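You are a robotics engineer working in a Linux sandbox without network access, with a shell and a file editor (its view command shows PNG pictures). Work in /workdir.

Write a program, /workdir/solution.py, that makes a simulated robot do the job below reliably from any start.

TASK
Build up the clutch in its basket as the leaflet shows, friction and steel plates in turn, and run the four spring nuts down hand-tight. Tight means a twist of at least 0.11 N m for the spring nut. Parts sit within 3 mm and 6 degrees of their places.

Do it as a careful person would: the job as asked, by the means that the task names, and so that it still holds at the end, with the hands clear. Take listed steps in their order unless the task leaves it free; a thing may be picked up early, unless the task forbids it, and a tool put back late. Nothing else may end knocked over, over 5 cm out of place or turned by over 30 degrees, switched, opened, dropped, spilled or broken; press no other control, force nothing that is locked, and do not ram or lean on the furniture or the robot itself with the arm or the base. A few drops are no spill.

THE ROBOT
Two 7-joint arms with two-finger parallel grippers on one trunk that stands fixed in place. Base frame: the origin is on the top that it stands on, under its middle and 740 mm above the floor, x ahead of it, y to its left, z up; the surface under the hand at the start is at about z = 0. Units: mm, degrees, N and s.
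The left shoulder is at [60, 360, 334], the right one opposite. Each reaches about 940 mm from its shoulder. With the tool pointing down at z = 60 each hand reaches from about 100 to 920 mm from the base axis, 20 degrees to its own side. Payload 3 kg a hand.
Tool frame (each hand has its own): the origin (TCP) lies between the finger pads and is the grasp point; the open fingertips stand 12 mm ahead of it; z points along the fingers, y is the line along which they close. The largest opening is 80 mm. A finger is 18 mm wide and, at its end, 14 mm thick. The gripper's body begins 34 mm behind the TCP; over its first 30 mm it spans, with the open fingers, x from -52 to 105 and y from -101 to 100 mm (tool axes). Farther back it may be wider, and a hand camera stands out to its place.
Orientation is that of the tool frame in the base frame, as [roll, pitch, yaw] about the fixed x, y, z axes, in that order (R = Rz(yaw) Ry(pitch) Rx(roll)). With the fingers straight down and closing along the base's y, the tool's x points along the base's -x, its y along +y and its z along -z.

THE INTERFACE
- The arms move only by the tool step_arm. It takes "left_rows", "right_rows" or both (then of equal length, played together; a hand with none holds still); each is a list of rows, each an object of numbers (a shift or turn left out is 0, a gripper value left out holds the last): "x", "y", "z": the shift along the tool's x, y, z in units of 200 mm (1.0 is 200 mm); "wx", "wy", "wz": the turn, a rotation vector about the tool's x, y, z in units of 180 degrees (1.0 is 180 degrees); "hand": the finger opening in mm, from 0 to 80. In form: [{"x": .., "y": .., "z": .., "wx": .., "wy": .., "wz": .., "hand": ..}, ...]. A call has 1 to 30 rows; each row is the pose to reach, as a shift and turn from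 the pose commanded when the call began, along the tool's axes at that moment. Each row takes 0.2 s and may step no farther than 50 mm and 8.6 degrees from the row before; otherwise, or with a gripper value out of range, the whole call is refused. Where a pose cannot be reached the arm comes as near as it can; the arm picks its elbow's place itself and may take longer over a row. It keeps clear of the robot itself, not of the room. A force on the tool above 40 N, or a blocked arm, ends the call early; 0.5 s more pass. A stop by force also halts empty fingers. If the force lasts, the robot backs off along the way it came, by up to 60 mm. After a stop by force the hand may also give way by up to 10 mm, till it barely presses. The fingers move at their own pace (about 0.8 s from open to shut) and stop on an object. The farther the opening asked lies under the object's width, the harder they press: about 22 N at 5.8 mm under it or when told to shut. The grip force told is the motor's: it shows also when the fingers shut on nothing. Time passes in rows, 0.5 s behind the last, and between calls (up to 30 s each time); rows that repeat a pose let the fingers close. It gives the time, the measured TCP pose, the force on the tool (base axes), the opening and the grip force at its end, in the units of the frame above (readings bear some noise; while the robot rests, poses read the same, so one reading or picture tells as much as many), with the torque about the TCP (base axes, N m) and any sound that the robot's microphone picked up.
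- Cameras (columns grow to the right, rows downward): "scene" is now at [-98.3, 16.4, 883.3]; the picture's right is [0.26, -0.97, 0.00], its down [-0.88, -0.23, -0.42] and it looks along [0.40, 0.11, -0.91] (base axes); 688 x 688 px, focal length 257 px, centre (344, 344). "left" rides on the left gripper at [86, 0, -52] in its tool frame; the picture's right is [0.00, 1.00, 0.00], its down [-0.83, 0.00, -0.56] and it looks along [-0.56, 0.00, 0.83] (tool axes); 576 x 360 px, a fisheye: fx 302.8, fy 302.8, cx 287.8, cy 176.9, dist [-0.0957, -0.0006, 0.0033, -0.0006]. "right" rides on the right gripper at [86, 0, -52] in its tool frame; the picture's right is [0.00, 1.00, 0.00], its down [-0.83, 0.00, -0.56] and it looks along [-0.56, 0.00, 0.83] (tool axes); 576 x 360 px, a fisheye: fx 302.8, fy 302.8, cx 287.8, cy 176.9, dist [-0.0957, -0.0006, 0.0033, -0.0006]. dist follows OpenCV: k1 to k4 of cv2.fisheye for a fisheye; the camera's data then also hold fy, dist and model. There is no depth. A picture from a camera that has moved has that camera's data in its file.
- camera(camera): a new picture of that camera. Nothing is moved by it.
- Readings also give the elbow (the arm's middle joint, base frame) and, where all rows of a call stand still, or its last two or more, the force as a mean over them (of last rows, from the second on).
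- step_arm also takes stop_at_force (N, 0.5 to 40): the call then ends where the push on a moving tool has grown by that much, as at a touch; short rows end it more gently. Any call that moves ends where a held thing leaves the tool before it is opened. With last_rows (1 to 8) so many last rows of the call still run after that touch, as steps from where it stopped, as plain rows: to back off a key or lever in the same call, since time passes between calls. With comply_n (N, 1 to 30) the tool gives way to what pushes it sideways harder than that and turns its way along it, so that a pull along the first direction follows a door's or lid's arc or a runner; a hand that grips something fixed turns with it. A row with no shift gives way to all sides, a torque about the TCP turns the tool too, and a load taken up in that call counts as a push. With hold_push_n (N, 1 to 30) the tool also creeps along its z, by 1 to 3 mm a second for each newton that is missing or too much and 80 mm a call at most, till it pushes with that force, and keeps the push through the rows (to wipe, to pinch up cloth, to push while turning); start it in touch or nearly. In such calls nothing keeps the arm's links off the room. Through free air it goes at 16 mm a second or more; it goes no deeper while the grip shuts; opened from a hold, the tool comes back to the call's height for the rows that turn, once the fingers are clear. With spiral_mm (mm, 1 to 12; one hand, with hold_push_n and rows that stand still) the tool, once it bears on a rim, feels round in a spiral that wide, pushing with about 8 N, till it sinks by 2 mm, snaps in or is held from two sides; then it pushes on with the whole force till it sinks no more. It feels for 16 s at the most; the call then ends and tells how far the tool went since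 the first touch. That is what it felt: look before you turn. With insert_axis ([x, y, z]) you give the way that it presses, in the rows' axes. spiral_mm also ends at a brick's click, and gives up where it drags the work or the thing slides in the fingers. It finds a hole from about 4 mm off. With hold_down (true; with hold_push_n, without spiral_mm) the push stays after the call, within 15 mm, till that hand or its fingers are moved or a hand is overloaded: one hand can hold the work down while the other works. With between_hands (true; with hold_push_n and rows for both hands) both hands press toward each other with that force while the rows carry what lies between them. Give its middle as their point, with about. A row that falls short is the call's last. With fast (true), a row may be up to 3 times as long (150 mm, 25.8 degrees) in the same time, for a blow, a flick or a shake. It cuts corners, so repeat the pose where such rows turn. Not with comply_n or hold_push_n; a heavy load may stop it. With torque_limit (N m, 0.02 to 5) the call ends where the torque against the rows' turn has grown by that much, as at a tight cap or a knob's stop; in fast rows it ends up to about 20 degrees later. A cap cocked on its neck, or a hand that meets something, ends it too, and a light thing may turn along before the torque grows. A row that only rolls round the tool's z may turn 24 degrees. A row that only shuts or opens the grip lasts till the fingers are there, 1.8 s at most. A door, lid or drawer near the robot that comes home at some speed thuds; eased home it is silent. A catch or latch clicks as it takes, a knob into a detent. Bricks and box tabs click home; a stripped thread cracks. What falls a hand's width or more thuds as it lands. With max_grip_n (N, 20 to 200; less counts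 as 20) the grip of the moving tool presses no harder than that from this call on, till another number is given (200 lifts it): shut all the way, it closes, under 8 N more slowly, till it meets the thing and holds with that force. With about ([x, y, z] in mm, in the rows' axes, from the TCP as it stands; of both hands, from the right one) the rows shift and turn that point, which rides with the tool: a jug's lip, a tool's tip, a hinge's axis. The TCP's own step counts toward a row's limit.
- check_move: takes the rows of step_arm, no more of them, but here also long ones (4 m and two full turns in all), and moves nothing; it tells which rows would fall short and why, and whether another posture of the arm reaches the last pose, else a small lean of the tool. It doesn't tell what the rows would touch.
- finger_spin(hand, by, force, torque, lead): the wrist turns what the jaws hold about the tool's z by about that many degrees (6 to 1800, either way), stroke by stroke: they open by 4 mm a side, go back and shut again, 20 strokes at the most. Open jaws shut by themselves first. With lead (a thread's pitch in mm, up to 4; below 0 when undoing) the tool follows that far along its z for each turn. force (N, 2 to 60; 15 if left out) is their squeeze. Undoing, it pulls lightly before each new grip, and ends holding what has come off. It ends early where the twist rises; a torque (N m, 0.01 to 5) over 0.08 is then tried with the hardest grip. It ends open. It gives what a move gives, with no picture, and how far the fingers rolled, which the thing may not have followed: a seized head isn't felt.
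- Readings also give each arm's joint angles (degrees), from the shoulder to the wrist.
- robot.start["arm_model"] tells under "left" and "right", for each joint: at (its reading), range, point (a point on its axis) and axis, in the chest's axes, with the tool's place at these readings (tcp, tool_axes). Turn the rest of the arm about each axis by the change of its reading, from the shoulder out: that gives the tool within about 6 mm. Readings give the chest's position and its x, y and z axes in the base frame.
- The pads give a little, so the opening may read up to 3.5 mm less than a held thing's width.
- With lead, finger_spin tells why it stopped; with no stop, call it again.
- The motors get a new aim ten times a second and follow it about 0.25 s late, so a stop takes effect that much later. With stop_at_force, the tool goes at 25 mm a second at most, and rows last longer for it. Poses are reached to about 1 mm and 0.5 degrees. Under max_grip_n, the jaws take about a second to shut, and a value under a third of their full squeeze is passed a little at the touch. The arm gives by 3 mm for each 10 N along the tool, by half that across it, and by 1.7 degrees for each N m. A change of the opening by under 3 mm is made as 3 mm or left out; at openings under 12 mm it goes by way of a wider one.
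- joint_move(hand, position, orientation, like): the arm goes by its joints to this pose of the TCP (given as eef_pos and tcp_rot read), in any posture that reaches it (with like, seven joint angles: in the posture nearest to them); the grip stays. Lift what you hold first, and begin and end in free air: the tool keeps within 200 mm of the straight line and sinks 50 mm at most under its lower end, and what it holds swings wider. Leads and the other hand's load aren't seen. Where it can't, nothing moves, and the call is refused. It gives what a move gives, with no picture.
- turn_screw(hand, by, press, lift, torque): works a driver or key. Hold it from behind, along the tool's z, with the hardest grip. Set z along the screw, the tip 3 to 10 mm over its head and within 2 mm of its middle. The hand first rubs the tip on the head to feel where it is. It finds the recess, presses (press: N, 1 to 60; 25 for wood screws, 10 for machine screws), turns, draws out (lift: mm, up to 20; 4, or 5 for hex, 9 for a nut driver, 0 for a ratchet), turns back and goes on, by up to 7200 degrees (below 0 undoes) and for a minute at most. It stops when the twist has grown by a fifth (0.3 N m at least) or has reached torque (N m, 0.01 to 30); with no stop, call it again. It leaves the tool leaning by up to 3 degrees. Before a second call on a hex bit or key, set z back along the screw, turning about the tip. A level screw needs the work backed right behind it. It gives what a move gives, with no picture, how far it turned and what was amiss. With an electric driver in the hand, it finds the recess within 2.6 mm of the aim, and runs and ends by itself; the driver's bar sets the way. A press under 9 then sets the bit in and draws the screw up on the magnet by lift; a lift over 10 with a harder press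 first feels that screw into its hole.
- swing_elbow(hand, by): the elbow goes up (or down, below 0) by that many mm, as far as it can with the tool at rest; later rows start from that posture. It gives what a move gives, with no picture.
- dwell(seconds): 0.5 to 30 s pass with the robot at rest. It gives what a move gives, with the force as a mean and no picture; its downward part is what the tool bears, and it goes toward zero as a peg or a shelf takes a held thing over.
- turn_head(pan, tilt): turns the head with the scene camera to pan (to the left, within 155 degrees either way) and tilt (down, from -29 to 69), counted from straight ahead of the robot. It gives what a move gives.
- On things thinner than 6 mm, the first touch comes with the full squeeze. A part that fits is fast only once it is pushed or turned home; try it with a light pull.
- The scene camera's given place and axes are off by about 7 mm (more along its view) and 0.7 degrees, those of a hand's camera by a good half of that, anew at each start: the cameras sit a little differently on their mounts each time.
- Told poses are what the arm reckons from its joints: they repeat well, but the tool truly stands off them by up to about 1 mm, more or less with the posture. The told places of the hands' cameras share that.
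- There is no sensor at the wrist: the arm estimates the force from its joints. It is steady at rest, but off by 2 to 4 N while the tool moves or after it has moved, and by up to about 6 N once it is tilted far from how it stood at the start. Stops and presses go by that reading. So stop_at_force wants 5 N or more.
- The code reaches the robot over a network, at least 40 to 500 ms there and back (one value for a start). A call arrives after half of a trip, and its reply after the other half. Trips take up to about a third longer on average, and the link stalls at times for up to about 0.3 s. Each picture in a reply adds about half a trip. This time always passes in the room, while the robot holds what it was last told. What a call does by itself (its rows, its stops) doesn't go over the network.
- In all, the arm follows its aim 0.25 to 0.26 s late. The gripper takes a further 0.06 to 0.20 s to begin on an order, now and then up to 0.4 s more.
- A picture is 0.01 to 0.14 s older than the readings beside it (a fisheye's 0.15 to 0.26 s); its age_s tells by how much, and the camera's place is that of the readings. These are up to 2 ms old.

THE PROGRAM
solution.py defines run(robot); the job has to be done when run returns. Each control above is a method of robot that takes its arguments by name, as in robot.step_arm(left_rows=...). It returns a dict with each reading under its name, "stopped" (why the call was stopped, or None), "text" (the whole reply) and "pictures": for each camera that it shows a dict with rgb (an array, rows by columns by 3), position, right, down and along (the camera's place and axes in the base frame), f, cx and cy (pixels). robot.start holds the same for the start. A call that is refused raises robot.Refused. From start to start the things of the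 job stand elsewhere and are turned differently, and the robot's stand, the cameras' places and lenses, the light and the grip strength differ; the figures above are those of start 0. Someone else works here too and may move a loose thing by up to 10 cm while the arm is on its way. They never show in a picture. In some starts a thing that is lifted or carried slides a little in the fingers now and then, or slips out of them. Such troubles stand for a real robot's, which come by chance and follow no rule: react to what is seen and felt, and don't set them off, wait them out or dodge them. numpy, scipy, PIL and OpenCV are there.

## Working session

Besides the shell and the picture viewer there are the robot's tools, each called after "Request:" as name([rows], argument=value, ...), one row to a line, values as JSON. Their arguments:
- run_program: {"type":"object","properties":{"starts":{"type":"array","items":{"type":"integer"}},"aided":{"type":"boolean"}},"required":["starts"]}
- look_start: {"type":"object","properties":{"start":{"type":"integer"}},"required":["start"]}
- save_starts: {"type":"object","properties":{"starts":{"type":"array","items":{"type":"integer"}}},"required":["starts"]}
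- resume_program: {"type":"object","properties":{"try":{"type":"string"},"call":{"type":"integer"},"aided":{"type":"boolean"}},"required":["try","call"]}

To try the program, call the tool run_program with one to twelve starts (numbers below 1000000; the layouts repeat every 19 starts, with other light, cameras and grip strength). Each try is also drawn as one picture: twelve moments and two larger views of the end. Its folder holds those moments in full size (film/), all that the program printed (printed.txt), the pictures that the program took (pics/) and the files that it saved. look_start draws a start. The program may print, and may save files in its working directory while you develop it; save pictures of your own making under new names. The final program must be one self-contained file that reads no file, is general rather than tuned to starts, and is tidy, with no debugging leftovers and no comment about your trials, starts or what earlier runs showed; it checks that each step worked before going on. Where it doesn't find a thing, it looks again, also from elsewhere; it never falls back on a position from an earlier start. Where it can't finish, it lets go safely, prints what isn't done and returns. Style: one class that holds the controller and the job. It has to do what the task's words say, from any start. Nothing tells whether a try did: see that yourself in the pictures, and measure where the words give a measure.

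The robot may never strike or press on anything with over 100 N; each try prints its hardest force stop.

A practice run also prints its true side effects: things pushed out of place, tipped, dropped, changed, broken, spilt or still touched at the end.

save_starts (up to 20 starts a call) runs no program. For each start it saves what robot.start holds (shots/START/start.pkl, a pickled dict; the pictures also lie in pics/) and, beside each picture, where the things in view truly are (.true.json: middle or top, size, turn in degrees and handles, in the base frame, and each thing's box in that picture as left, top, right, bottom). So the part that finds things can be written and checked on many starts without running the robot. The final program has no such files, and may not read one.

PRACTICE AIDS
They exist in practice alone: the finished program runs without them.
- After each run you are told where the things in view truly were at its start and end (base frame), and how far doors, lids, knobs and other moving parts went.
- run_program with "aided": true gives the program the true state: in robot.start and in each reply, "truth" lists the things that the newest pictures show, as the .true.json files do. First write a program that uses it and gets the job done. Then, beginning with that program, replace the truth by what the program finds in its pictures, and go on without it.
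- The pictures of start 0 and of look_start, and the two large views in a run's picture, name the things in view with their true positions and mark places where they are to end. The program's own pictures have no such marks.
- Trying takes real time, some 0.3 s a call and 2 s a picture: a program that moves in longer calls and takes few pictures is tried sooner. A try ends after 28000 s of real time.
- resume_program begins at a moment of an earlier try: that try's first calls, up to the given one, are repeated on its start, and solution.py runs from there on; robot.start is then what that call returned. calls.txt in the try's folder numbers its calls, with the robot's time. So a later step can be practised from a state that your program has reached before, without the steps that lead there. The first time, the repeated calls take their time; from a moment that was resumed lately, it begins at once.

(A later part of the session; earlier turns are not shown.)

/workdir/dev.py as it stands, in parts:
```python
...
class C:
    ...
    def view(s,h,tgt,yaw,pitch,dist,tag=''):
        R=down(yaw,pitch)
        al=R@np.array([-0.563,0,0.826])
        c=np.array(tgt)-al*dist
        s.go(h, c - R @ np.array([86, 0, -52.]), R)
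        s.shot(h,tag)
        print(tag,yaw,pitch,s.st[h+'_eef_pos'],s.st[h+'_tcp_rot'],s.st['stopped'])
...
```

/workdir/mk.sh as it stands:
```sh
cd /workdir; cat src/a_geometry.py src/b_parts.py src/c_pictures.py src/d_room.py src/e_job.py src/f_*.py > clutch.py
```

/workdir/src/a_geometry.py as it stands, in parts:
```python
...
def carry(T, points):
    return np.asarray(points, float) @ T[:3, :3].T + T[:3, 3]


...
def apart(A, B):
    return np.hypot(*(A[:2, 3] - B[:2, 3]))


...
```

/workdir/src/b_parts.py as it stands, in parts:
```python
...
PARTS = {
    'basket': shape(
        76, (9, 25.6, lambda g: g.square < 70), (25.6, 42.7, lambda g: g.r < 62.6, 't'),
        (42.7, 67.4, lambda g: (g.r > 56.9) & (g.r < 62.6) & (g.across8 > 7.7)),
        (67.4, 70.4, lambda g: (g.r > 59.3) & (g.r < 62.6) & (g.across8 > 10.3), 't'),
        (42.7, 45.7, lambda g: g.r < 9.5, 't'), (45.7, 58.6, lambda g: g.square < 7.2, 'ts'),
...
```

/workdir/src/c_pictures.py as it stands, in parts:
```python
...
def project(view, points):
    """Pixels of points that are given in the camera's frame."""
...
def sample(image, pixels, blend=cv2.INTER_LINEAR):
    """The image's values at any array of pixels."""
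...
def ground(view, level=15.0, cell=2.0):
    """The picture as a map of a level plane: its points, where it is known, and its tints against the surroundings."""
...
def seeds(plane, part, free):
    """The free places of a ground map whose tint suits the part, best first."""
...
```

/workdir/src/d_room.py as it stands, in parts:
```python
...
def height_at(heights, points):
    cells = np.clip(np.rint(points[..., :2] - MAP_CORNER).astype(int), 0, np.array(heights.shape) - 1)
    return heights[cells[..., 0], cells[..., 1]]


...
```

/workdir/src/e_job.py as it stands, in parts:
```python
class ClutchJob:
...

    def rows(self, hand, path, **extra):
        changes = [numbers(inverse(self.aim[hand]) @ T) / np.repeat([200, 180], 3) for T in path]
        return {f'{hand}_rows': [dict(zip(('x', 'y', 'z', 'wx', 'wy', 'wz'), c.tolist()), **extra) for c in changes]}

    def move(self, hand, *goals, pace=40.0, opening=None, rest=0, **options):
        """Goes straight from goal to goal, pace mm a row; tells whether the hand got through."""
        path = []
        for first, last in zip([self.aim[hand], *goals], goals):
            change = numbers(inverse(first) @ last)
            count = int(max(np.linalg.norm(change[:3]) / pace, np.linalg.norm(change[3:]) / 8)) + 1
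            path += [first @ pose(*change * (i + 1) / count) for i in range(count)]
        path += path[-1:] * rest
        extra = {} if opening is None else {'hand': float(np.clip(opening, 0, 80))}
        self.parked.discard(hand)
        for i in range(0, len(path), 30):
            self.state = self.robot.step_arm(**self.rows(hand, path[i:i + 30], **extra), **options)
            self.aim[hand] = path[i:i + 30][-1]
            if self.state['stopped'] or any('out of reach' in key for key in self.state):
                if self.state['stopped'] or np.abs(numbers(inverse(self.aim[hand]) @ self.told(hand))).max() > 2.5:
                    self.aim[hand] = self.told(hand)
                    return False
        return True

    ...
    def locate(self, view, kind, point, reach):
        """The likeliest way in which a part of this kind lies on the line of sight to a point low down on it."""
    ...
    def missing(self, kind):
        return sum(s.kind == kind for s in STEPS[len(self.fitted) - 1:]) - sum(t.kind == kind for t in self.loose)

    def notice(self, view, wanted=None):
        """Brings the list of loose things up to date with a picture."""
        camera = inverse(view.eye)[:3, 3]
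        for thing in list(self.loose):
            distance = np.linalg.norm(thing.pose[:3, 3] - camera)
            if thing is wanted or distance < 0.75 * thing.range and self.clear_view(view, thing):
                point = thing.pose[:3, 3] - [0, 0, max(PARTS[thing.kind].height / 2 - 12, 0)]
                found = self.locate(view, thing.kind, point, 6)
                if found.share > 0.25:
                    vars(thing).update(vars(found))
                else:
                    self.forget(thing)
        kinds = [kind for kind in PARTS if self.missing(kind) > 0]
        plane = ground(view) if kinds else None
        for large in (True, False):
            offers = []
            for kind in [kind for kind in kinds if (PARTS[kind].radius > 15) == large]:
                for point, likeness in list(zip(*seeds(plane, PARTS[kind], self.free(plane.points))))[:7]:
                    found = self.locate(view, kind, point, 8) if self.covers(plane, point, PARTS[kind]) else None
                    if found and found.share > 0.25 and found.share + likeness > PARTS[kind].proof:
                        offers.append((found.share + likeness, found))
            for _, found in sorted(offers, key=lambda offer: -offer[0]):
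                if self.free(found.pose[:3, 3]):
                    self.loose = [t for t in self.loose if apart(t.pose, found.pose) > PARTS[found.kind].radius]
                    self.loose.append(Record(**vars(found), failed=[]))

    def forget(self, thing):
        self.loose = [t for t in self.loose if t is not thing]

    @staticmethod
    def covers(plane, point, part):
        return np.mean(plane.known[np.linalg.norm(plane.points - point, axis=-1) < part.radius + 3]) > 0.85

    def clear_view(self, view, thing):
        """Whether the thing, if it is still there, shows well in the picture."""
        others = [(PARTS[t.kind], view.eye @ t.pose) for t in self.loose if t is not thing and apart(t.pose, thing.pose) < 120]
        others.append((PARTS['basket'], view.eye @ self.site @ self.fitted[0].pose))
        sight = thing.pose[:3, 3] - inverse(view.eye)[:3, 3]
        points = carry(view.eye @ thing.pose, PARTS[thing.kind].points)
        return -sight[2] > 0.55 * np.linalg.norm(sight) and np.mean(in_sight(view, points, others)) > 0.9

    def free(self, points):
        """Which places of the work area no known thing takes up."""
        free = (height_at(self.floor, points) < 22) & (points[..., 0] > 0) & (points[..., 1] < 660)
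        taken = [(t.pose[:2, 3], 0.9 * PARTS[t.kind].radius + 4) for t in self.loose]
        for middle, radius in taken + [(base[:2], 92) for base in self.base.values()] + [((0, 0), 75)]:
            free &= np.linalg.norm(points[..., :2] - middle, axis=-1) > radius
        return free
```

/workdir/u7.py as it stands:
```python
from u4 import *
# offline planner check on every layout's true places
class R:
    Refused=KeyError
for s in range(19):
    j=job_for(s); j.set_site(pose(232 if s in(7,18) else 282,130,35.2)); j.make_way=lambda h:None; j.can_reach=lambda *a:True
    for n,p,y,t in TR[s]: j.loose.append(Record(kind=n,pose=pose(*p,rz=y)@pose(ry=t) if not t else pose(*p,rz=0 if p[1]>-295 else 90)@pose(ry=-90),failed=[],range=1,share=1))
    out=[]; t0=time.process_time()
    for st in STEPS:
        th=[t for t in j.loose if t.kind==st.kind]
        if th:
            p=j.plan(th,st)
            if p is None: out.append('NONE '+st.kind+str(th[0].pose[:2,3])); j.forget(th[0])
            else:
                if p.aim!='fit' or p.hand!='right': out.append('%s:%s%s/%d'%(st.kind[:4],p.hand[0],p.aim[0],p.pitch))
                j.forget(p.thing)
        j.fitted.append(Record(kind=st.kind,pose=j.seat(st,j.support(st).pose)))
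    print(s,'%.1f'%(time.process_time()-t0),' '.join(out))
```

```bash
cd /workdir && python - <<'EOF'
s=open('src/e_job.py').read()
a=s.index("        kinds = [kind for kind in PARTS if self.missing(kind) > 0]"); b=s.index("    def forget(")
s=s[:a]+'''        kinds = [kind for kind in PARTS if self.missing(kind) > 0]
        plane = ground(view) if kinds else None
        for large in (True, False):
            offers, group = [], [kind for kind in kinds if (PARTS[kind].radius > 15) == large]
            free = self.unexplained(view, plane.points, large) if group else None
            for kind in group:
                for point, likeness in list(zip(*seeds(plane, PARTS[kind], free)))[:7]:
                    if np.mean(plane.known[np.linalg.norm(plane.points - point, axis=-1) < PARTS[kind].radius + 3]) > 0.85:
                        found = self.locate(view, kind, point, 8)
                        if found.share > 0.25 and found.share + likeness > PARTS[kind].proof:
                            offers.append((found.share + likeness, found))
            for _, found in sorted(offers, key=lambda offer: -offer[0]):
                radius = PARTS[found.kind].radius
                close = [t for t in self.loose if apart(t.pose, found.pose) < max(radius, PARTS[t.kind].radius) + 4]
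                if all(PARTS[t.kind].radius < radius - 10 for t in close):
                    self.loose = [t for t in self.loose if not any(t is c for c in close)]
                    self.loose.append(Record(**vars(found), failed=[]))

'''+s[b:]
a=s.index("    @staticmethod\n    def covers"); b=s.index("    def clear_view(")
s=s[:a]+s[b:]
a=s.index("    def free(")
s=s[:a]+'''    def unexplained(self, view, points, large):
        """Which points lie in the work area and are not hidden by a known thing (with large: by a large one)."""
        taken = np.zeros_like(view.valid)
        things = [(t.kind, t.pose) for t in self.loose if PARTS[t.kind].radius > 15 or not large]
        for kind, T in things + [(t.kind, self.site @ t.pose) for t in self.fitted]:
            pixels = project(view, carry(view.eye @ T, PARTS[kind].points[::3]))
            pixels = pixels[np.abs(pixels - [view.cx, view.cy]).max(1) < 2 * view.f]
            if len(pixels):
                cv2.fillConvexPoly(taken, cv2.convexHull(np.int32(pixels)), 1)
        free = sample(taken, project(view, carry(view.eye, points)), cv2.INTER_NEAREST) == 0
        free &= (height_at(self.floor, points) < 22) & (points[..., 0] > 0) & (points[..., 1] < 660)
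        for middle, radius in [(base[:2], 92) for base in self.base.values()] + [((0, 0), 75)]:
            free &= np.linalg.norm(points[..., :2] - middle, axis=-1) > radius
        return free

'''
open('src/e_job.py','w').write(s)
EOF
sed -i 's/for n,p,y,t in TR\[s\]: j.loose/for n,p,y,t in [a for a in TR[s] if a[0] in PARTS]: j.loose/' u7.py; grep -B8 leaflet all_truth.txt | grep -E "START|leaflet"; sh mk.sh; python u4.py 6 7 11 13 16 17 | grep -E "^\{|pin|nut"; python u7.py
```

```text
START 5 [529.5, 182.3, 268.1] [621.7, -319.3, 344.7] [15.9, 63.8] [-96.8  18.  884.9] [0.0, 0.0, 334.1]
    clutch leaflet [657.0, 119.0, 133.0] [420.0, 193.0, 265.0] -89.0 0 [0.0, 265.0] 
START 12 [578.8, 350.7, 347.4] [629.1, -288.4, 284.2] [20.9, 67.2] [-102.9   21.8  881.2] [-0.1, 0.1, 334.0]
    clutch leaflet [661.0, 166.0, 133.0] [420.0, 193.0, 265.0] -88.0 0 [0.0, 265.0] 
   nut             [181.18 -88.06   7.96] lean 90 axis [-1.    0.06] share 0.50 range 331 err 0.2 
   pin             [ 334.93 -166.78   16.9 ] lean 90 axis [-0.32  0.95] share 0.31 range 387 err 3.9 
{'nut': 1}
   pin             [221.18 -66.83  17.88] lean 0 axis [0. 0.] share 0.50 range 212 err 0.3 
{}
   nut             [ 303.31 -308.49    7.97] lean 90 axis [1.   0.03] share 0.42 range 275 err 1.6 
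   pin             [351.45 -71.89  17.99] lean 0 axis [-0.  0.] share 0.45 range 323 err 1.8 
{}
   pin             [ 350.15 -174.72   17.96] lean 0 axis [0. 0.] share 0.33 range 249 err 1.1 
{}
   pin             [ 353.5  -113.9    17.95] lean 0 axis [0. 0.] share 0.34 range 239 err 1.5 
{}
   nut             [ 180.63 -150.4     7.93] lean 90 axis [-1.    0.01] share 0.56 range 304 err 57.2 
   pin             [ 363.69 -229.71   17.97] lean 0 axis [ 0. -0.] share 0.27 range 244 err 0.8 
{}
0 2.0 fric:lf/0 fric:lf/0 pres:lf/0 spri:lf/0 spri:lf/0 spri:ls/-28 nut:lf/0
1 2.7 fric:lf/0 fric:lf/0 pres:ls/30 spri:lf/0 spri:ls/0 spri:lf/0 nut:lf/0
2 2.4 fric:lf/0 fric:lf/0 pres:ls/40 spri:lf/0 spri:lf/0 spri:lf/0 nut:lf/0
3 2.5 fric:lf/0 fric:lf/0 pres:ls/40 spri:lf/0 spri:lf/0 spri:rs/18 spri:lf/0
4 2.1 fric:lf/0 fric:lf/0 pres:lf/0 spri:lf/0 spri:lf/0 spri:ls/0 spri:ls/-28 nut:lf/0
5 2.5 fric:lf/0 fric:lf/0 pres:ls/30 spri:lf/0 spri:lf/0 spri:ls/0 spri:lf/0 pin:lf/0
6 2.7 fric:lf/0 fric:lf/0 pres:ls/30 spri:lf/0 spri:lf/0 spri:ls/0 spri:lf/0 nut:ll/0
7 2.6 fric:ls/0 pres:ls/40 spri:ls/0 spri:ls/0 spri:ls/0 spri:lf/0 nut:ls/0
8 2.7 fric:lf/0 fric:lf/0 pres:ls/18 spri:lf/0 spri:lf/0 nut:lf/0
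9 2.1 fric:lf/0 fric:lf/0 pres:ls/18 spri:lf/0 spri:lf/0 spri:ls/0 spri:rs/47 nut:lf/0
10 2.6 fric:lf/0 fric:lf/0 pres:ls/30 spri:lf/0 spri:ls/0 spri:lf/0 nut:lf/0
11 1.7 fric:lf/0 fric:lf/0 pres:ls/30 spri:lf/0 spri:lf/0 spri:ls/-28 spri:ls/-28 nut:ll/0
12 2.5 fric:lf/0 fric:lf/0 pres:ls/30 spri:lf/0 spri:rs/18 spri:lf/0
13 2.8 fric:lf/0 fric:lf/0 pres:ls/40 spri:lf/0 spri:lf/0 nut:lf/0
14 2.5 fric:lf/0 fric:lf/0 pres:ls/18 spri:lf/0 spri:lf/0 spri:ls/0 spri:lf/0 nut:lf/0 pin:lf/0
15 2.8 fric:lf/0 fric:lf/0 pres:ls/30 spri:lf/0 spri:lf/0 spri:ls/0 spri:lf/0 nut:lf/0 nut:lf/0
16 2.5 fric:lf/0 fric:lf/0 pres:ls/40 spri:lf/0 spri:lf/0 spri:ls/0 spri:lf/0
17 1.7 fric:lf/0 fric:lf/0 pres:ls/40 spri:lf/0 spri:lf/0 spri:ls/-28 spri:rs/47 nut:lf/0
18 1.8 fric:ls/0 pres:ls/40 spri:ls/0 spri:rs/47 spri:ll/0 nut:ls/0 pin:ls/0
```

Request:
run_program(starts=[0], aided=true)

```text
start 0: the program ran to its end; ended at 4 s after 1 calls; force stops 0; side effects: none; picture: runs/016_start0/film.png
truly, at the start (base frame, mm): thrust washer middle [340.0, 5.0, 18.0], turned -90.0 degrees; clutch hub middle [282.0, 323.0, 39.0], turned 170.0 degrees; friction plate middle [460.0, 450.0, 18.0], turned -90.0 degrees; steel plate middle [460.0, -30.0, 17.0], turned -90.0 degrees; friction plate middle [460.0, 290.0, 18.0], turned -90.0 degrees; steel plate middle [460.0, -190.0, 17.0], turned -90.0 degrees; friction plate middle [460.0, 130.0, 18.0], turned -90.0 degrees; pressure plate middle [318.0, 498.0, 17.0], turned 87.0 degrees; lifter plate middle [260.0, -5.0, 14.0], turned -90.0 degrees; clutch spring middle [203.0, -92.0, 21.0], turned -116.0 degrees; clutch spring middle [102.0, -231.0, 12.0], turned -36.0 degrees; clutch spring middle [178.0, -234.0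, 9.0], turned 90.0 degrees; clutch spring middle [105.0, -126.0, 12.0], turned -68.0 degrees; release bearing middle [321.0, -99.0, 14.0], turned -180.0 degrees; push pin middle [352.0, -55.0, 18.0], turned -16.0 degrees; spring nut middle [309.0, -243.0, 17.0], turned -23.0 degrees
truly, at the end (base frame, mm): thrust washer middle [340.0, 5.0, 18.0], turned -90.0 degrees; clutch hub middle [282.0, 323.0, 39.0], turned 170.0 degrees; friction plate middle [460.0, 450.0, 18.0], turned -90.0 degrees; steel plate middle [460.0, -30.0, 17.0], turned -90.0 degrees; friction plate middle [460.0, 290.0, 18.0], turned -90.0 degrees; steel plate middle [460.0, -190.0, 17.0], turned -90.0 degrees; friction plate middle [460.0, 130.0, 18.0], turned -90.0 degrees; pressure plate middle [318.0, 498.0, 17.0], turned 87.0 degrees; lifter plate middle [260.0, -5.0, 14.0], turned -90.0 degrees; clutch spring middle [203.0, -92.0, 21.0], turned -116.0 degrees; clutch spring middle [102.0, -231.0, 12.0], turned -36.0 degrees; clutch spring middle [178.0, -234.0, 9.0], turned 90.0 degrees; clutch spring middle [105.0, -126.0, 12.0], turned -68.0 degrees; release bearing middle [321.0, -99.0, 14.0], turned -180.0 degrees; push pin middle [352.0, -55.0, 18.0], turned -16.0 degrees; spring nut middle [309.0, -243.0, 17.0], turned -23.0 degrees
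^^^^^^^^^^^^^^^^^
  File "/workdir/clutch.py", line 595, in look_from
    self.travel(hand, self.from_around(hand, *lookout), opening=80)
    ~~~~~~~~~~~^^^^^^^^^^^^^^^^^^^^^^^^^^^^^^^^^^^^^^^^^^^^^^^^^^^^
  File "/workdir/clutch.py", line 538, in travel
    return self.move(hand, *path[1:], path[-1], goal, opening=opening, rest=1)
           ~~~~~~~~~^^^^^^^^^^^^^^^^^^^^^^^^^^^^^^^^^^^^^^^^^^^^^^^^^^^^^^^^^^
  File "/workdir/clutch.py", line 491, in move
    self.state = self.robot.step_arm(**self.rows(hand, path[i:i + 30], **extra), **options)
                                       ~~~~~~~~~^^^^^^^^^^^^^^^^^^^^^^^^^^^^^^^
TypeError: ClutchJob.rows() got multiple values for argument 'hand'

fitted -1 calls 1 t 4 cpu 1 mem 144
```

```bash
cd /workdir && python - <<'EOF'
s=open('src/e_job.py').read()
s=s.replace("def rows(self, hand, path, **extra):","def rows(self, hand, path, opening=None):\n        extra = {} if opening is None else {'hand': float(np.clip(opening, 0, 80))}")
s=s.replace("        extra = {} if opening is None else {'hand': float(np.clip(opening, 0, 80))}\n        self.parked.discard","        self.parked.discard")
s=s.replace("path[i:i + 30], **extra)","path[i:i + 30], opening)")
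open('src/e_job.py','w').write(s)
EOF
sh mk.sh; python -m pyflakes clutch.py 2>&1 | head
```

```text
python3.13: No module named pyflakes
```

Request:
run_program(starts=[0], aided=true)

```text
start 0: the program ran to its end; ended at 186 s after 95 calls; force stops 0; side effects: cl plate is still touched; picture: runs/017_start0/film.png
truly, at the start (base frame, mm): thrust washer middle [340.0, 5.0, 18.0], turned -90.0 degrees; clutch hub middle [282.0, 323.0, 39.0], turned 170.0 degrees; friction plate middle [460.0, 450.0, 18.0], turned -90.0 degrees; steel plate middle [460.0, -30.0, 17.0], turned -90.0 degrees; friction plate middle [460.0, 290.0, 18.0], turned -90.0 degrees; steel plate middle [460.0, -190.0, 17.0], turned -90.0 degrees; friction plate middle [460.0, 130.0, 18.0], turned -90.0 degrees; pressure plate middle [318.0, 498.0, 17.0], turned 87.0 degrees; lifter plate middle [260.0, -5.0, 14.0], turned -90.0 degrees; clutch spring middle [203.0, -92.0, 21.0], turned -116.0 degrees; clutch spring middle [102.0, -231.0, 12.0], turned -36.0 degrees; clutch spring middle [178.0, -234.0, 9.0], turned 90.0 degrees; clutch spring middle [105.0, -126.0, 12.0], turned -68.0 degrees; release bearing middle [321.0, -99.0, 14.0], turned -180.0 degrees; push pin middle [352.0, -55.0, 18.0], turned -16.0 degrees; spring nut middle [309.0, -243.0, 17.0], turned -23.0 degrees
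truly, at the end (base frame, mm): thrust washer middle [282.0, 130.0, 45.0], turned -90.0 degrees; clutch hub middle [282.0, 130.0, 76.0], turned -180.0 degrees; friction plate middle [460.0, 450.0, 18.0], turned -90.0 degrees; steel plate middle [460.0, -30.0, 17.0], turned -90.0 degrees; friction plate middle [460.0, 290.0, 18.0], turned -90.0 degrees; steel plate middle [460.0, -190.0, 17.0], turned -90.0 degrees; friction plate middle [449.0, -449.0, 345.0], turned 180.0 degrees; pressure plate middle [318.0, 498.0, 17.0], turned 87.0 degrees; lifter plate middle [260.0, -5.0, 14.0], turned -90.0 degrees; clutch spring middle [203.0, -92.0, 21.0], turned -116.0 degrees; clutch spring middle [102.0, -231.0, 12.0], turned -36.0 degrees; clutch spring middle [178.0, -234.0, 9.0], turned 90.0 degrees; clutch spring middle [105.0, -126.0, 12.0], turned -68.0 degrees; release bearing middle [321.0, -99.0, 14.0], turned -180.0 degrees; push pin middle [352.0, -55.0, 18.0], turned -16.0 degrees; spring nut middle [309.0, -243.0, 17.0], turned -23.0 degrees
Not finished: the friction plate does not go in. Still to fit: friction plate, steel plate, friction plate, steel plate, friction plate, pressure plate, spring, spring, spring, spring, lifter, nut, nut, nut, nut, bearing, pin
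fitted 2 calls 95 t 186 cpu 10 mem 304
```

```bash
cd /workdir && cut -c1-330 runs/017_start0/log.txt | grep -v "^   new"
```

```text
   #1 t4 step_a l [401.2, 598.5, 399.9] F [2.1, -1.0, -0.6] M [0.13, 0.14, 0.09] w 80.1 0.0  {"left joints allow a turn about the tool's z of": [230.0, -160.0]}
   #2 t7 step_a r [358.9, -221.3, 170.2] F [-0.3, -0.3, 1.3] M [0.06, -0.24, 0.2] w 80.1 0.0  {"right joints allow a turn about the tool's z of": [110.0, -210.0]}
   #4 t10 step_a r [161.8, -47.0, 170.2] F [0.6, 0.1, -0.7] M [-0.13, -0.04, -0.07] w 80.1 0.0  {"right joints allow a turn about the tool's z of": [110.0, -210.0]}
   #6 t14 step_a r [322.1, 133.7, 190.0] F [-1.0, -0.4, -0.1] M [-0.12, -0.21, 0.22] w 80.1 0.0  {"right joints allow a turn about the tool's z of": [120.0, -240.0]}
   #8 t17 step_a r [452.9, -84.9, 170.2] F [-0.2, 1.2, -1.4] M [-0.36, 0.07, 0.19] w 80.1 0.0  {"right joints allow a turn about the tool's z of": [120.0, -250.0]}
   find_basket  -> <283.12 129.16 36.70 yaw 0.2 lean 0.3 ax 0.00 0.00>
   #10 t22 step_a r [282.7, 128.8, 134.8] F [-0.5, -0.6, 0.7] M [0.04, -0.23, 0.17] w 80.1 0.0  {"right joints allow a turn about the tool's z of": [120.0, -240.0]}
   #12 t26 step_a r [282.6, 128.6, 129.7] F [0.6, -0.8, 2.0] M [0.06, -0.14, 0.25] w 80.1 0.0  {"right joints allow a turn about the tool's z of": [40.0, -330.0]}
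   #14 t32 step_a r [283.2, 128.7, 119.8] F [-2.6, 0.1, 1.0] M [-0.13, -0.24, 0.13] w 80.1 0.1  {"right joints allow a turn about the tool's z of": [200.0, -200.0]}
   #16 t37 step_a r [283.2, 128.7, 145.5] F [-0.3, 1.4, 0.1] M [-0.21, -0.24, 0.05] w 80.1 0.0  {"right joints allow a turn about the tool's z of": [280.0, -90.0]}
   solve_mount right -> True
   #18 t45 step_a r [482.3, -359.4, 315.4] F [-0.3, 0.6, 0.3] M [-0.05, -0.09, 0.19] w 80.1 0.1  {"right joints allow a turn about the tool's z of": [200.0, -170.0]}
   #19 t48 step_a r [449.6, -449.5, 350.0] F [0.5, 0.9, 0.1] M [-0.22, -0.07, 0.12] w 80.1 0.1  {"right joints allow a turn about the tool's z of": [180.0, -200.0]}
   #20 t51 step_a l [384.6, 491.1, 170.1] F [1.7, -0.7, 0.8] M [-0.01, 0.25, 0.06] w 80.1 0.1  {"left joints allow a turn about the tool's z of": [210.0, -120.0]}
   #22 t54 step_a l [470.9, 272.5, 170.4] F [1.6, -0.1, 0.0] M [-0.14, 0.27, -0.02] w 80.1 0.1  {"left joints allow a turn about the tool's z of": [210.0, -120.0]}
   #24 t58 step_a l [303.5, 109.0, 134.7] F [1.8, -0.3, 0.5] M [0.0, 0.19, 0.06] w 80.1 0.0  {"left joints allow a turn about the tool's z of": [210.0, -110.0]}
   #26 t62 step_a l [302.7, 108.2, 130.0] F [2.0, -0.4, -0.8] M [0.15, 0.26, -0.05] w 80.1 0.1  {"left joints allow a turn about the tool's z of": [130.0, -240.0]}
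   #28 t68 step_a l [302.9, 108.8, 120.1] F [1.4, -0.7, 0.5] M [0.1, 0.33, 0.15] w 80.1 0.1  {"left joints allow a turn about the tool's z of": [250.0, -120.0]}
   #30 t73 step_a l [302.8, 108.6, 145.0] F [2.3, -0.4, 0.5] M [0.08, 0.27, 0.02] w 80.1 0.1  {"left joints allow a turn about the tool's z of": [360.0, 0.0]}
   solve_mount left -> True
   gone view7 {kind=pin pose=<339.51 1.74 16.96 yaw 111.5 lean 90.0 ax -0.37 0.93> share=0.52 range=342.34}
== step 1 washer call 31 t 73 cpu 9
   #32 t85 step_a l [400.8, 598.5, 400.5] F [2.9, -2.2, 0.6] M [0.29, 0.4, 0.07] w 80.1 0.0  {"left joints allow a turn about the tool's z of": [230.0, -210.0]}
   plan  -> {pose=<340.8 5.0 26.0 yaw 90.4 tilt 0.0> yaw=90.43 pitch=0 width=38 opening=52 cost=12.01 hand=right thing={kind=washer pose=<340.82 4.97 17.07 yaw 0.4 lean 0.2 ax 0.00 -0.00> share=0.64 range=280.25} aim=fit goal=<282.7 129.9 53.1 yaw 90.1 tilt 0.2>}
   #34 t90 step_a r [340.9, 4.7, 76.5] F [0.3, -0.1, 0.1] M [-0.12, -0.29, 0.18] w 51.9 0.0  {"right joints allow a turn about the tool's z of": [200.0, -220.0]}
   seen view35 {kind=washer pose=<340.89 3.78 17.50 yaw 0.0 lean 0.4 ax -0.00 -0.01> share=0.53 range=138.29}
      truth washer [340.0, 5.0, 18.0] -90.0 0
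   #36 t92 step_a r [340.5, 3.2, 55.8] F [-0.3, -1.8, 1.2] M [0.07, -0.02, 0.25] w 51.9 0.0  {"right joints allow a turn about the tool's z of": [200.0, -220.0]}
   #37 t95 step_a r [340.6, 3.3, 26.2] F [0.0, 0.2, 0.8] M [-0.06, 0.04, 0.33] w 51.9 0.2  {"right joints allow a turn about the tool's z of": [200.0, -220.0]}
   lower right -> -0.17
   #38 t97 step_a r [340.6, 3.2, 26.3] F [0.0, 0.1, 0.9] M [-0.06, 0.04, 0.32] w 36.9 22.0  {"right joints allow a turn about the tool's z of": [200.0, -220.0]}
   measure_hold  -> <-0.9 -0.7 8.8 yaw 90.6 tilt 0.6>
   pick  -> True
   #40 t98 step_a r [340.4, 3.0, 46.9] F [0.8, -1.0, -1.2] M [-0.05, 0.06, -0.06] w 36.9 22.1  {"right joints allow a turn about the tool's z of": [200.0, -220.0]}
   #41 t101 step_a r [282.3, 129.1, 126.1] F [1.2, 0.6, 0.9] M [-0.07, -0.02, 0.16] w 36.9 21.6  {"right joints allow a turn about the tool's z of": [130.0, -230.0]}
   #42 t104 step_a r [282.3, 129.8, 75.7] F [0.5, 0.4, 1.9] M [0.0, 0.1, 0.32] w 36.9 22.4  {"right joints allow a turn about the tool's z of": [180.0, -230.0]}
   lower right -> 0.28
   #43 t104 step_a r [282.4, 129.6, 75.8] F [0.6, 0.5, 1.8] M [-0.01, 0.12, 0.31] w 36.9 22.4  {"right joints allow a turn about the tool's z of": [180.0, -230.0]}
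   sight view44 moved [ 0.09  0.72 -0.13 -1.73 -0.01 -0.02] {site=<282.74 130.13 -0.22 yaw 0.1 lean 0.0 ax 0.00 0.00> support=<282.74 130.13 34.98 yaw 0.1 lean 0.0 ax 0.00 0.00> pose=<283.27 131.20 66.86 yaw -0.6 lean 1.4 ax -0.01 0.02> share=0.31 shares=[0.31 0.42]}
      truth washer [282.0, 131.0, 67.0] -90.0 1
   #45 t106 step_a r [281.7, 127.8, 75.4] F [1.7, 1.3, 2.1] M [-0.12, 0.19, 0.14] w 36.9 21.7  {"right joints allow a turn about the tool's z of": [180.0, -230.0]}
   #46 t109 step_a r [282.0, 128.3, 55.6] F [0.4, -0.3, 1.5] M [-0.09, -0.1, 0.24] w 36.9 22.3 stopped in row 12 (right hand): the force on the tool changed by as much as was asked; the commanded pose now lies on the row's line, as far along as the tool got {"right joints allow a turn about the tool's z of": [180.0, -230.0]}
   lower right -> 2.90
   #47 t110 step_a r [282.1, 128.3, 55.6] F [2.0, 0.3, 2.5] M [-0.09, 0.07, 0.19] w 51.9 0.4  {"right joints allow a turn about the tool's z of": [180.0, -230.0]}
   #48 t113 step_a r [281.4, 127.8, 135.2] F [-1.0, -0.6, 0.3] M [-0.16, -0.49, 0.11] w 51.9 0.0  {"right joints allow a turn about the tool's z of": [140.0, -230.0]}
   sight view49 moved [-0.44  0.48 -1.4   2.65 -1.03  0.01] {site=<282.49 130.57 -0.47 yaw 0.1 lean 0.0 ax 0.00 0.00> support=<282.49 130.57 34.73 yaw 0.1 lean 0.0 ax 0.00 0.00> pose=<282.30 130.61 42.80 yaw 0.1 lean 2.8 ax -0.02 -0.05> share=0.71 shares=[0.71 0.42]}
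      truth washer [282.0, 130.0, 45.0] -90.0 0
   install right -> True
== step 2 hub call 49 t 113 cpu 9
   plan  -> {pose=<281.1 322.0 45.6 yaw 124.7 tilt 0.0> yaw=124.67 pitch=0 width=62.70 opening=78.00 cost=0.26 hand=right thing={kind=hub pose=<281.06 321.96 36.38 yaw 79.7 lean 0.9 ax -0.01 -0.01> share=0.55 range=287.74} aim=fit goal=<282.8 130.0 83.9 yaw 135.1 tilt 0.9>}
   #51 t116 step_a r [280.3, 321.2, 94.6] F [-0.4, -0.2, 1.5] M [-0.11, -0.24, 0.13] w 78.0 0.0  {"right joints allow a turn about the tool's z of": [30.0, -180.0]}
   seen view52 {kind=hub pose=<282.46 322.85 37.87 yaw 79.9 lean 0.3 ax -0.00 0.01> share=0.38 range=137.98}
      truth hub [282.0, 323.0, 39.0] 170.0 0
   #53 t118 step_a r [281.7, 323.1, 76.9] F [0.2, 0.4, 0.5] M [-0.18, -0.15, 0.22] w 78.0 0.0  {"right joints allow a turn about the tool's z of": [100.0, -180.0]}
   #54 t120 step_a r [281.4, 322.6, 47.1] F [0.7, -0.3, 1.4] M [-0.13, -0.02, 0.33] w 78.0 0.2  {"right joints allow a turn about the tool's z of": [160.0, -180.0]}
   lower right -> -0.46
   #55 t122 step_a r [281.4, 322.5, 47.3] F [0.1, 0.3, 1.1] M [0.02, -0.12, 0.34] w 62.7 21.8  {"right joints allow a turn about the tool's z of": [160.0, -180.0]}
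   measure_hold  -> <0.2 -0.5 9.2 yaw 45.0 tilt 0.2>
   pick  -> True
   #57 t124 step_a r [280.6, 322.6, 58.9] F [0.2, 0.9, -2.7] M [-0.17, -0.27, 0.18] w 62.7 22.1  {"right joints allow a turn about the tool's z of": [160.0, -180.0]}
   #58 t126 step_a r [282.2, 129.8, 154.0] F [-1.4, 0.6, -2.2] M [-0.13, -0.35, -0.04] w 62.7 21.5  {"right joints allow a turn about the tool's z of": [180.0, -180.0]}
   #59 t129 step_a r [282.4, 130.0, 113.0] F [0.0, 0.6, -0.2] M [0.04, -0.06, 0.18] w 62.7 22.2  {"right joints allow a turn about the tool's z of": [180.0, -180.0]}
   lower right -> -0.17
   #60 t130 step_a r [282.7, 129.9, 113.1] F [0.0, 0.5, -0.2] M [0.04, -0.06, 0.17] w 62.7 22.1  {"right joints allow a turn about the tool's z of": [180.0, -180.0]}
   sight view61 moved [ 0.5  -0.38  0.56  0.09 -0.06  0.1 ] {site=<282.85 130.03 -0.20 yaw 0.3 lean 0.0 ax 0.00 0.00> support=<282.85 130.03 35.00 yaw 0.3 lean 0.0 ax 0.00 0.00> pose=<283.62 129.56 104.42 yaw 90.3 lean 1.3 ax 0.00 0.02> share=0.30 shares=[0.3  0.34]}
      truth hub [283.0, 130.0, 105.0] -180.0 1
   #62 t131 step_a r [281.6, 130.1, 113.2] F [0.0, -0.1, -2.7] M [0.07, -0.18, 0.14] w 62.7 22.2  {"right joints allow a turn about the tool's z of": [180.0, -180.0]}
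   #63 t136 step_a r [282.3, 129.6, 84.1] F [-0.7, -0.2, -2.2] M [0.08, -0.3, 0.28] w 62.7 22.1 stopped in row 16 (right hand): the force on the tool changed by as much as was asked; the commanded pose now lies on the row's line, as far along as the tool got {"right joints allow a turn about the tool's z of": [220.0, -180.0]}
   lower right -> 2.72
   #64 t137 step_a r [281.4, 129.4, 84.1] F [-0.2, 0.1, 0.8] M [0.07, -0.2, 0.26] w 77.7 0.0  {"right joints allow a turn about the tool's z of": [220.0, -180.0]}
   #65 t139 step_a r [281.8, 129.6, 135.0] F [0.7, -0.2, 1.0] M [0.02, -0.13, 0.1] w 77.7 0.1  {"right joints allow a turn about the tool's z of": [180.0, -180.0]}
   sight view66 moved [-0.04 -0.11 -0.16 -0.13 -0.08  0.31] {site=<283.06 129.86 -0.12 yaw 0.1 lean 0.0 ax 0.00 0.00> support=<283.06 129.86 35.08 yaw 0.1 lean 0.0 ax 0.00 0.00> pose=<282.82 129.92 74.54 yaw 0.6 lean 0.2 ax -0.00 0.00> share=0.32 shares=[0.32 0.44]}
      truth hub [282.0, 130.0, 76.0] -180.0 0
   install right -> True
== step 3 friction plate call 66 t 139 cpu 10
   plan  -> {pose=<458.4 132.9 24.5 yaw 90.0 tilt 0.0> yaw=89.98 pitch=0 width=57 opening=42 cost=0.01 hand=right thing={kind=friction plate pose=<458.39 132.91 17.52 yaw -0.0 lean 0.0 ax -0.00 -0.00> share=0.63 range=435.77} aim=fit goal=<282.7 129.9 57.8 yaw 90.1 tilt 0.0>}
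   #68 t143 step_a r [457.7, 133.5, 74.5] F [-1.1, -1.2, 1.4] M [-0.01, -0.2, -0.02] w 41.7 0.1  {"right joints allow a turn about the tool's z of": [190.0, -210.0]}
   seen view69 {kind=friction plate pose=<460.69 129.44 17.97 yaw 45.1 lean 0.1 ax 0.00 -0.00> share=0.54 range=134.25}
      truth friction plate [460.0, 130.0, 18.0] -90.0 0
   #70 t144 step_a r [460.2, 130.1, 55.5] F [-1.8, 0.8, 0.6] M [-0.03, -0.31, 0.14] w 41.7 0.0  {"right joints allow a turn about the tool's z of": [190.0, -200.0]}
   #71 t147 step_a r [460.0, 130.0, 25.0] F [-1.3, -0.7, 2.1] M [-0.12, -0.31, 0.14] w 41.7 0.0  {"right joints allow a turn about the tool's z of": [190.0, -200.0]}
   lower right -> 0.13
   #72 t152 step_a r [459.9, 130.0, 25.0] F [-1.3, -0.7, 2.2] M [-0.11, -0.31, 0.16] w 56.7 0.2  {"right joints allow a turn about the tool's z of": [190.0, -200.0]}
   measure_hold  -> <0.9 -1.1 7.2 yaw 45.0 tilt 0.2>
   pick  -> True
   #74 t154 step_a r [459.8, 130.2, 46.2] F [-0.4, -1.2, 0.4] M [0.26, -0.16, -0.06] w 56.7 0.2  {"right joints allow a turn about the tool's z of": [190.0, -200.0]}
   #75 t157 step_a r [281.4, 129.8, 124.4] F [1.6, 0.2, 1.3] M [-0.27, -0.01, 0.07] w 56.7 0.2  {"right joints allow a turn about the tool's z of": [140.0, -230.0]}
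   #76 t159 step_a r [281.7, 130.3, 85.5] F [-1.1, -0.1, 0.9] M [-0.12, -0.07, 0.34] w 56.7 0.0  {"right joints allow a turn about the tool's z of": [180.0, -230.0]}
   lower right -> 0.03
   #77 t160 step_a r [281.7, 130.2, 85.6] F [-0.9, 0.0, 0.9] M [-0.13, -0.08, 0.34] w 56.7 0.1  {"right joints allow a turn about the tool's z of": [180.0, -230.0]}
   sight view78 moved [-0.11  0.17 -0.43  0.02 -0.07  0.11] {site=<282.79 130.48 -0.42 yaw 0.2 lean 0.0 ax 0.00 0.00> support=<282.79 130.48 34.78 yaw 0.2 lean 0.0 ax 0.00 0.00> pose=<282.67 129.48 77.94 yaw 45.3 lean 0.1 ax 0.00 -0.00> share=0.55 shares=[0.55 0.38]}
      truth friction plate [282.0, 130.0, 78.0] -90.0 0
   #79 t162 step_a r [281.7, 131.5, 86.5] F [-0.6, -1.8, -0.5] M [0.14, -0.02, 0.13] w 56.7 0.0  {"right joints allow a turn about the tool's z of": [180.0, -230.0]}
   #80 t164 step_a r [281.6, 131.2, 77.2] F [0.4, 0.9, 2.3] M [0.0, -0.07, 0.34] w 56.7 0.0 stopped in row 7 (right hand): the force on the tool changed by as much as was asked; the commanded pose now lies on the row's line, as far along as the tool got {"right joints allow a turn about the tool's z of": [180.0, -230.0]}
   lower right -> 5.70
   #81 t165 step_a r [280.9, 131.5, 85.8] F [-0.2, -1.2, 0.7] M [0.15, -0.05, 0.09] w 56.7 0.1  {"right joints allow a turn about the tool's z of": [180.0, -230.0]}
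   #82 t166 step_a r [280.8, 131.6, 85.7] F [-0.2, -1.1, 0.7] M [0.14, -0.05, 0.08] w 56.7 0.2  {"right joints allow a turn about the tool's z of": [180.0, -230.0]}
   lower right -> -0.46
   #83 t167 step_a r [280.8, 131.6, 85.7] F [-0.3, -1.1, 0.7] M [0.13, -0.05, 0.09] w 56.7 0.0  {"right joints allow a turn about the tool's z of": [180.0, -230.0]}
   sight view84 moved [-0.    0.09  0.11  0.01 -0.    0.05] {site=<282.75 130.48 -0.48 yaw 0.2 lean 0.0 ax 0.00 0.00> support=<282.75 130.48 34.72 yaw 0.2 lean 0.0 ax 0.00 0.00> pose=<281.77 130.97 78.14 yaw 45.4 lean 0.1 ax 0.00 -0.00> share=0.54 shares=[0.54 0.37]}
      truth friction plate [281.0, 132.0, 78.0] -90.0 0
   #85 t168 step_a r [280.8, 131.6, 85.7] F [-0.3, -1.1, 0.7] M [0.14, -0.06, 0.08] w 56.7 0.0  {"right joints allow a turn about the tool's z of": [180.0, -230.0]}
   #86 t170 step_a r [282.0, 131.0, 76.1] F [0.4, -0.6, 0.3] M [-0.02, 0.04, 0.16] w 56.7 0.1 stopped in row 8 (right hand): the force on the tool changed by as much as was asked; the commanded pose now lies on the row's line, as far along as the tool got {"right joints allow a turn about the tool's z of": [180.0, -230.0]}
   lower right -> 4.60
   #87 t172 step_a r [281.0, 132.2, 86.0] F [0.2, -0.8, -0.7] M [0.06, -0.06, 0.01] w 56.7 0.0  {"right joints allow a turn about the tool's z of": [180.0, -230.0]}
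   #88 t172 step_a r [281.0, 132.1, 85.8] F [0.3, -0.7, -0.7] M [0.07, -0.05, 0.01] w 56.7 0.0  {"right joints allow a turn about the tool's z of": [180.0, -230.0]}
   lower right -> -0.26
   #89 t173 step_a r [281.0, 132.1, 85.8] F [0.2, -0.7, -0.7] M [0.06, -0.07, 0.0] w 56.7 0.0  {"right joints allow a turn about the tool's z of": [180.0, -230.0]}
   sight view90 moved [-0.14 -0.48  0.06  0.27 -0.03  0.05] {site=<282.70 130.11 -0.39 yaw 0.2 lean 0.0 ax 0.00 0.00> support=<282.70 130.11 34.81 yaw 0.2 lean 0.0 ax 0.00 0.00> pose=<281.85 130.95 78.30 yaw 45.3 lean 0.1 ax -0.00 0.00> share=0.53 shares=[0.53 0.35]}
      truth friction plate [281.0, 132.0, 78.0] -90.0 0
   #91 t175 step_a r [281.0, 132.1, 85.8] F [0.3, -0.7, -0.7] M [0.05, -0.05, 0.0] w 56.7 0.0  {"right joints allow a turn about the tool's z of": [180.0, -230.0]}
   #92 t177 step_a r [281.5, 131.6, 77.6] F [0.7, -0.1, 3.5] M [-0.03, -0.08, 0.18] w 56.7 0.1 stopped in row 7 (right hand): the force on the tool changed by as much as was asked; the commanded pose now lies on the row's line, as far along as the tool got {"right joints allow a turn about the tool's z of": [180.0, -230.0]}
   lower right -> 6.10
   #93 t178 step_a r [281.3, 131.2, 86.8] F [-1.0, -0.6, -0.5] M [0.12, -0.19, 0.09] w 56.7 0.0  {"right joints allow a turn about the tool's z of": [180.0, -230.0]}
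   #94 t180 step_a r [281.4, 130.8, 128.2] F [-1.7, 0.6, -0.3] M [0.07, -0.27, -0.01] w 56.7 0.1  {"right joints allow a turn about the tool's z of": [140.0, -230.0]}
   #95 t186 step_a r [448.6, -449.4, 352.0] F [0.0, 0.7, 0.5] M [-0.1, 0.02, 0.22] w 56.7 0.1  {"right joints allow a turn about the tool's z of": [180.0, -200.0]}
```

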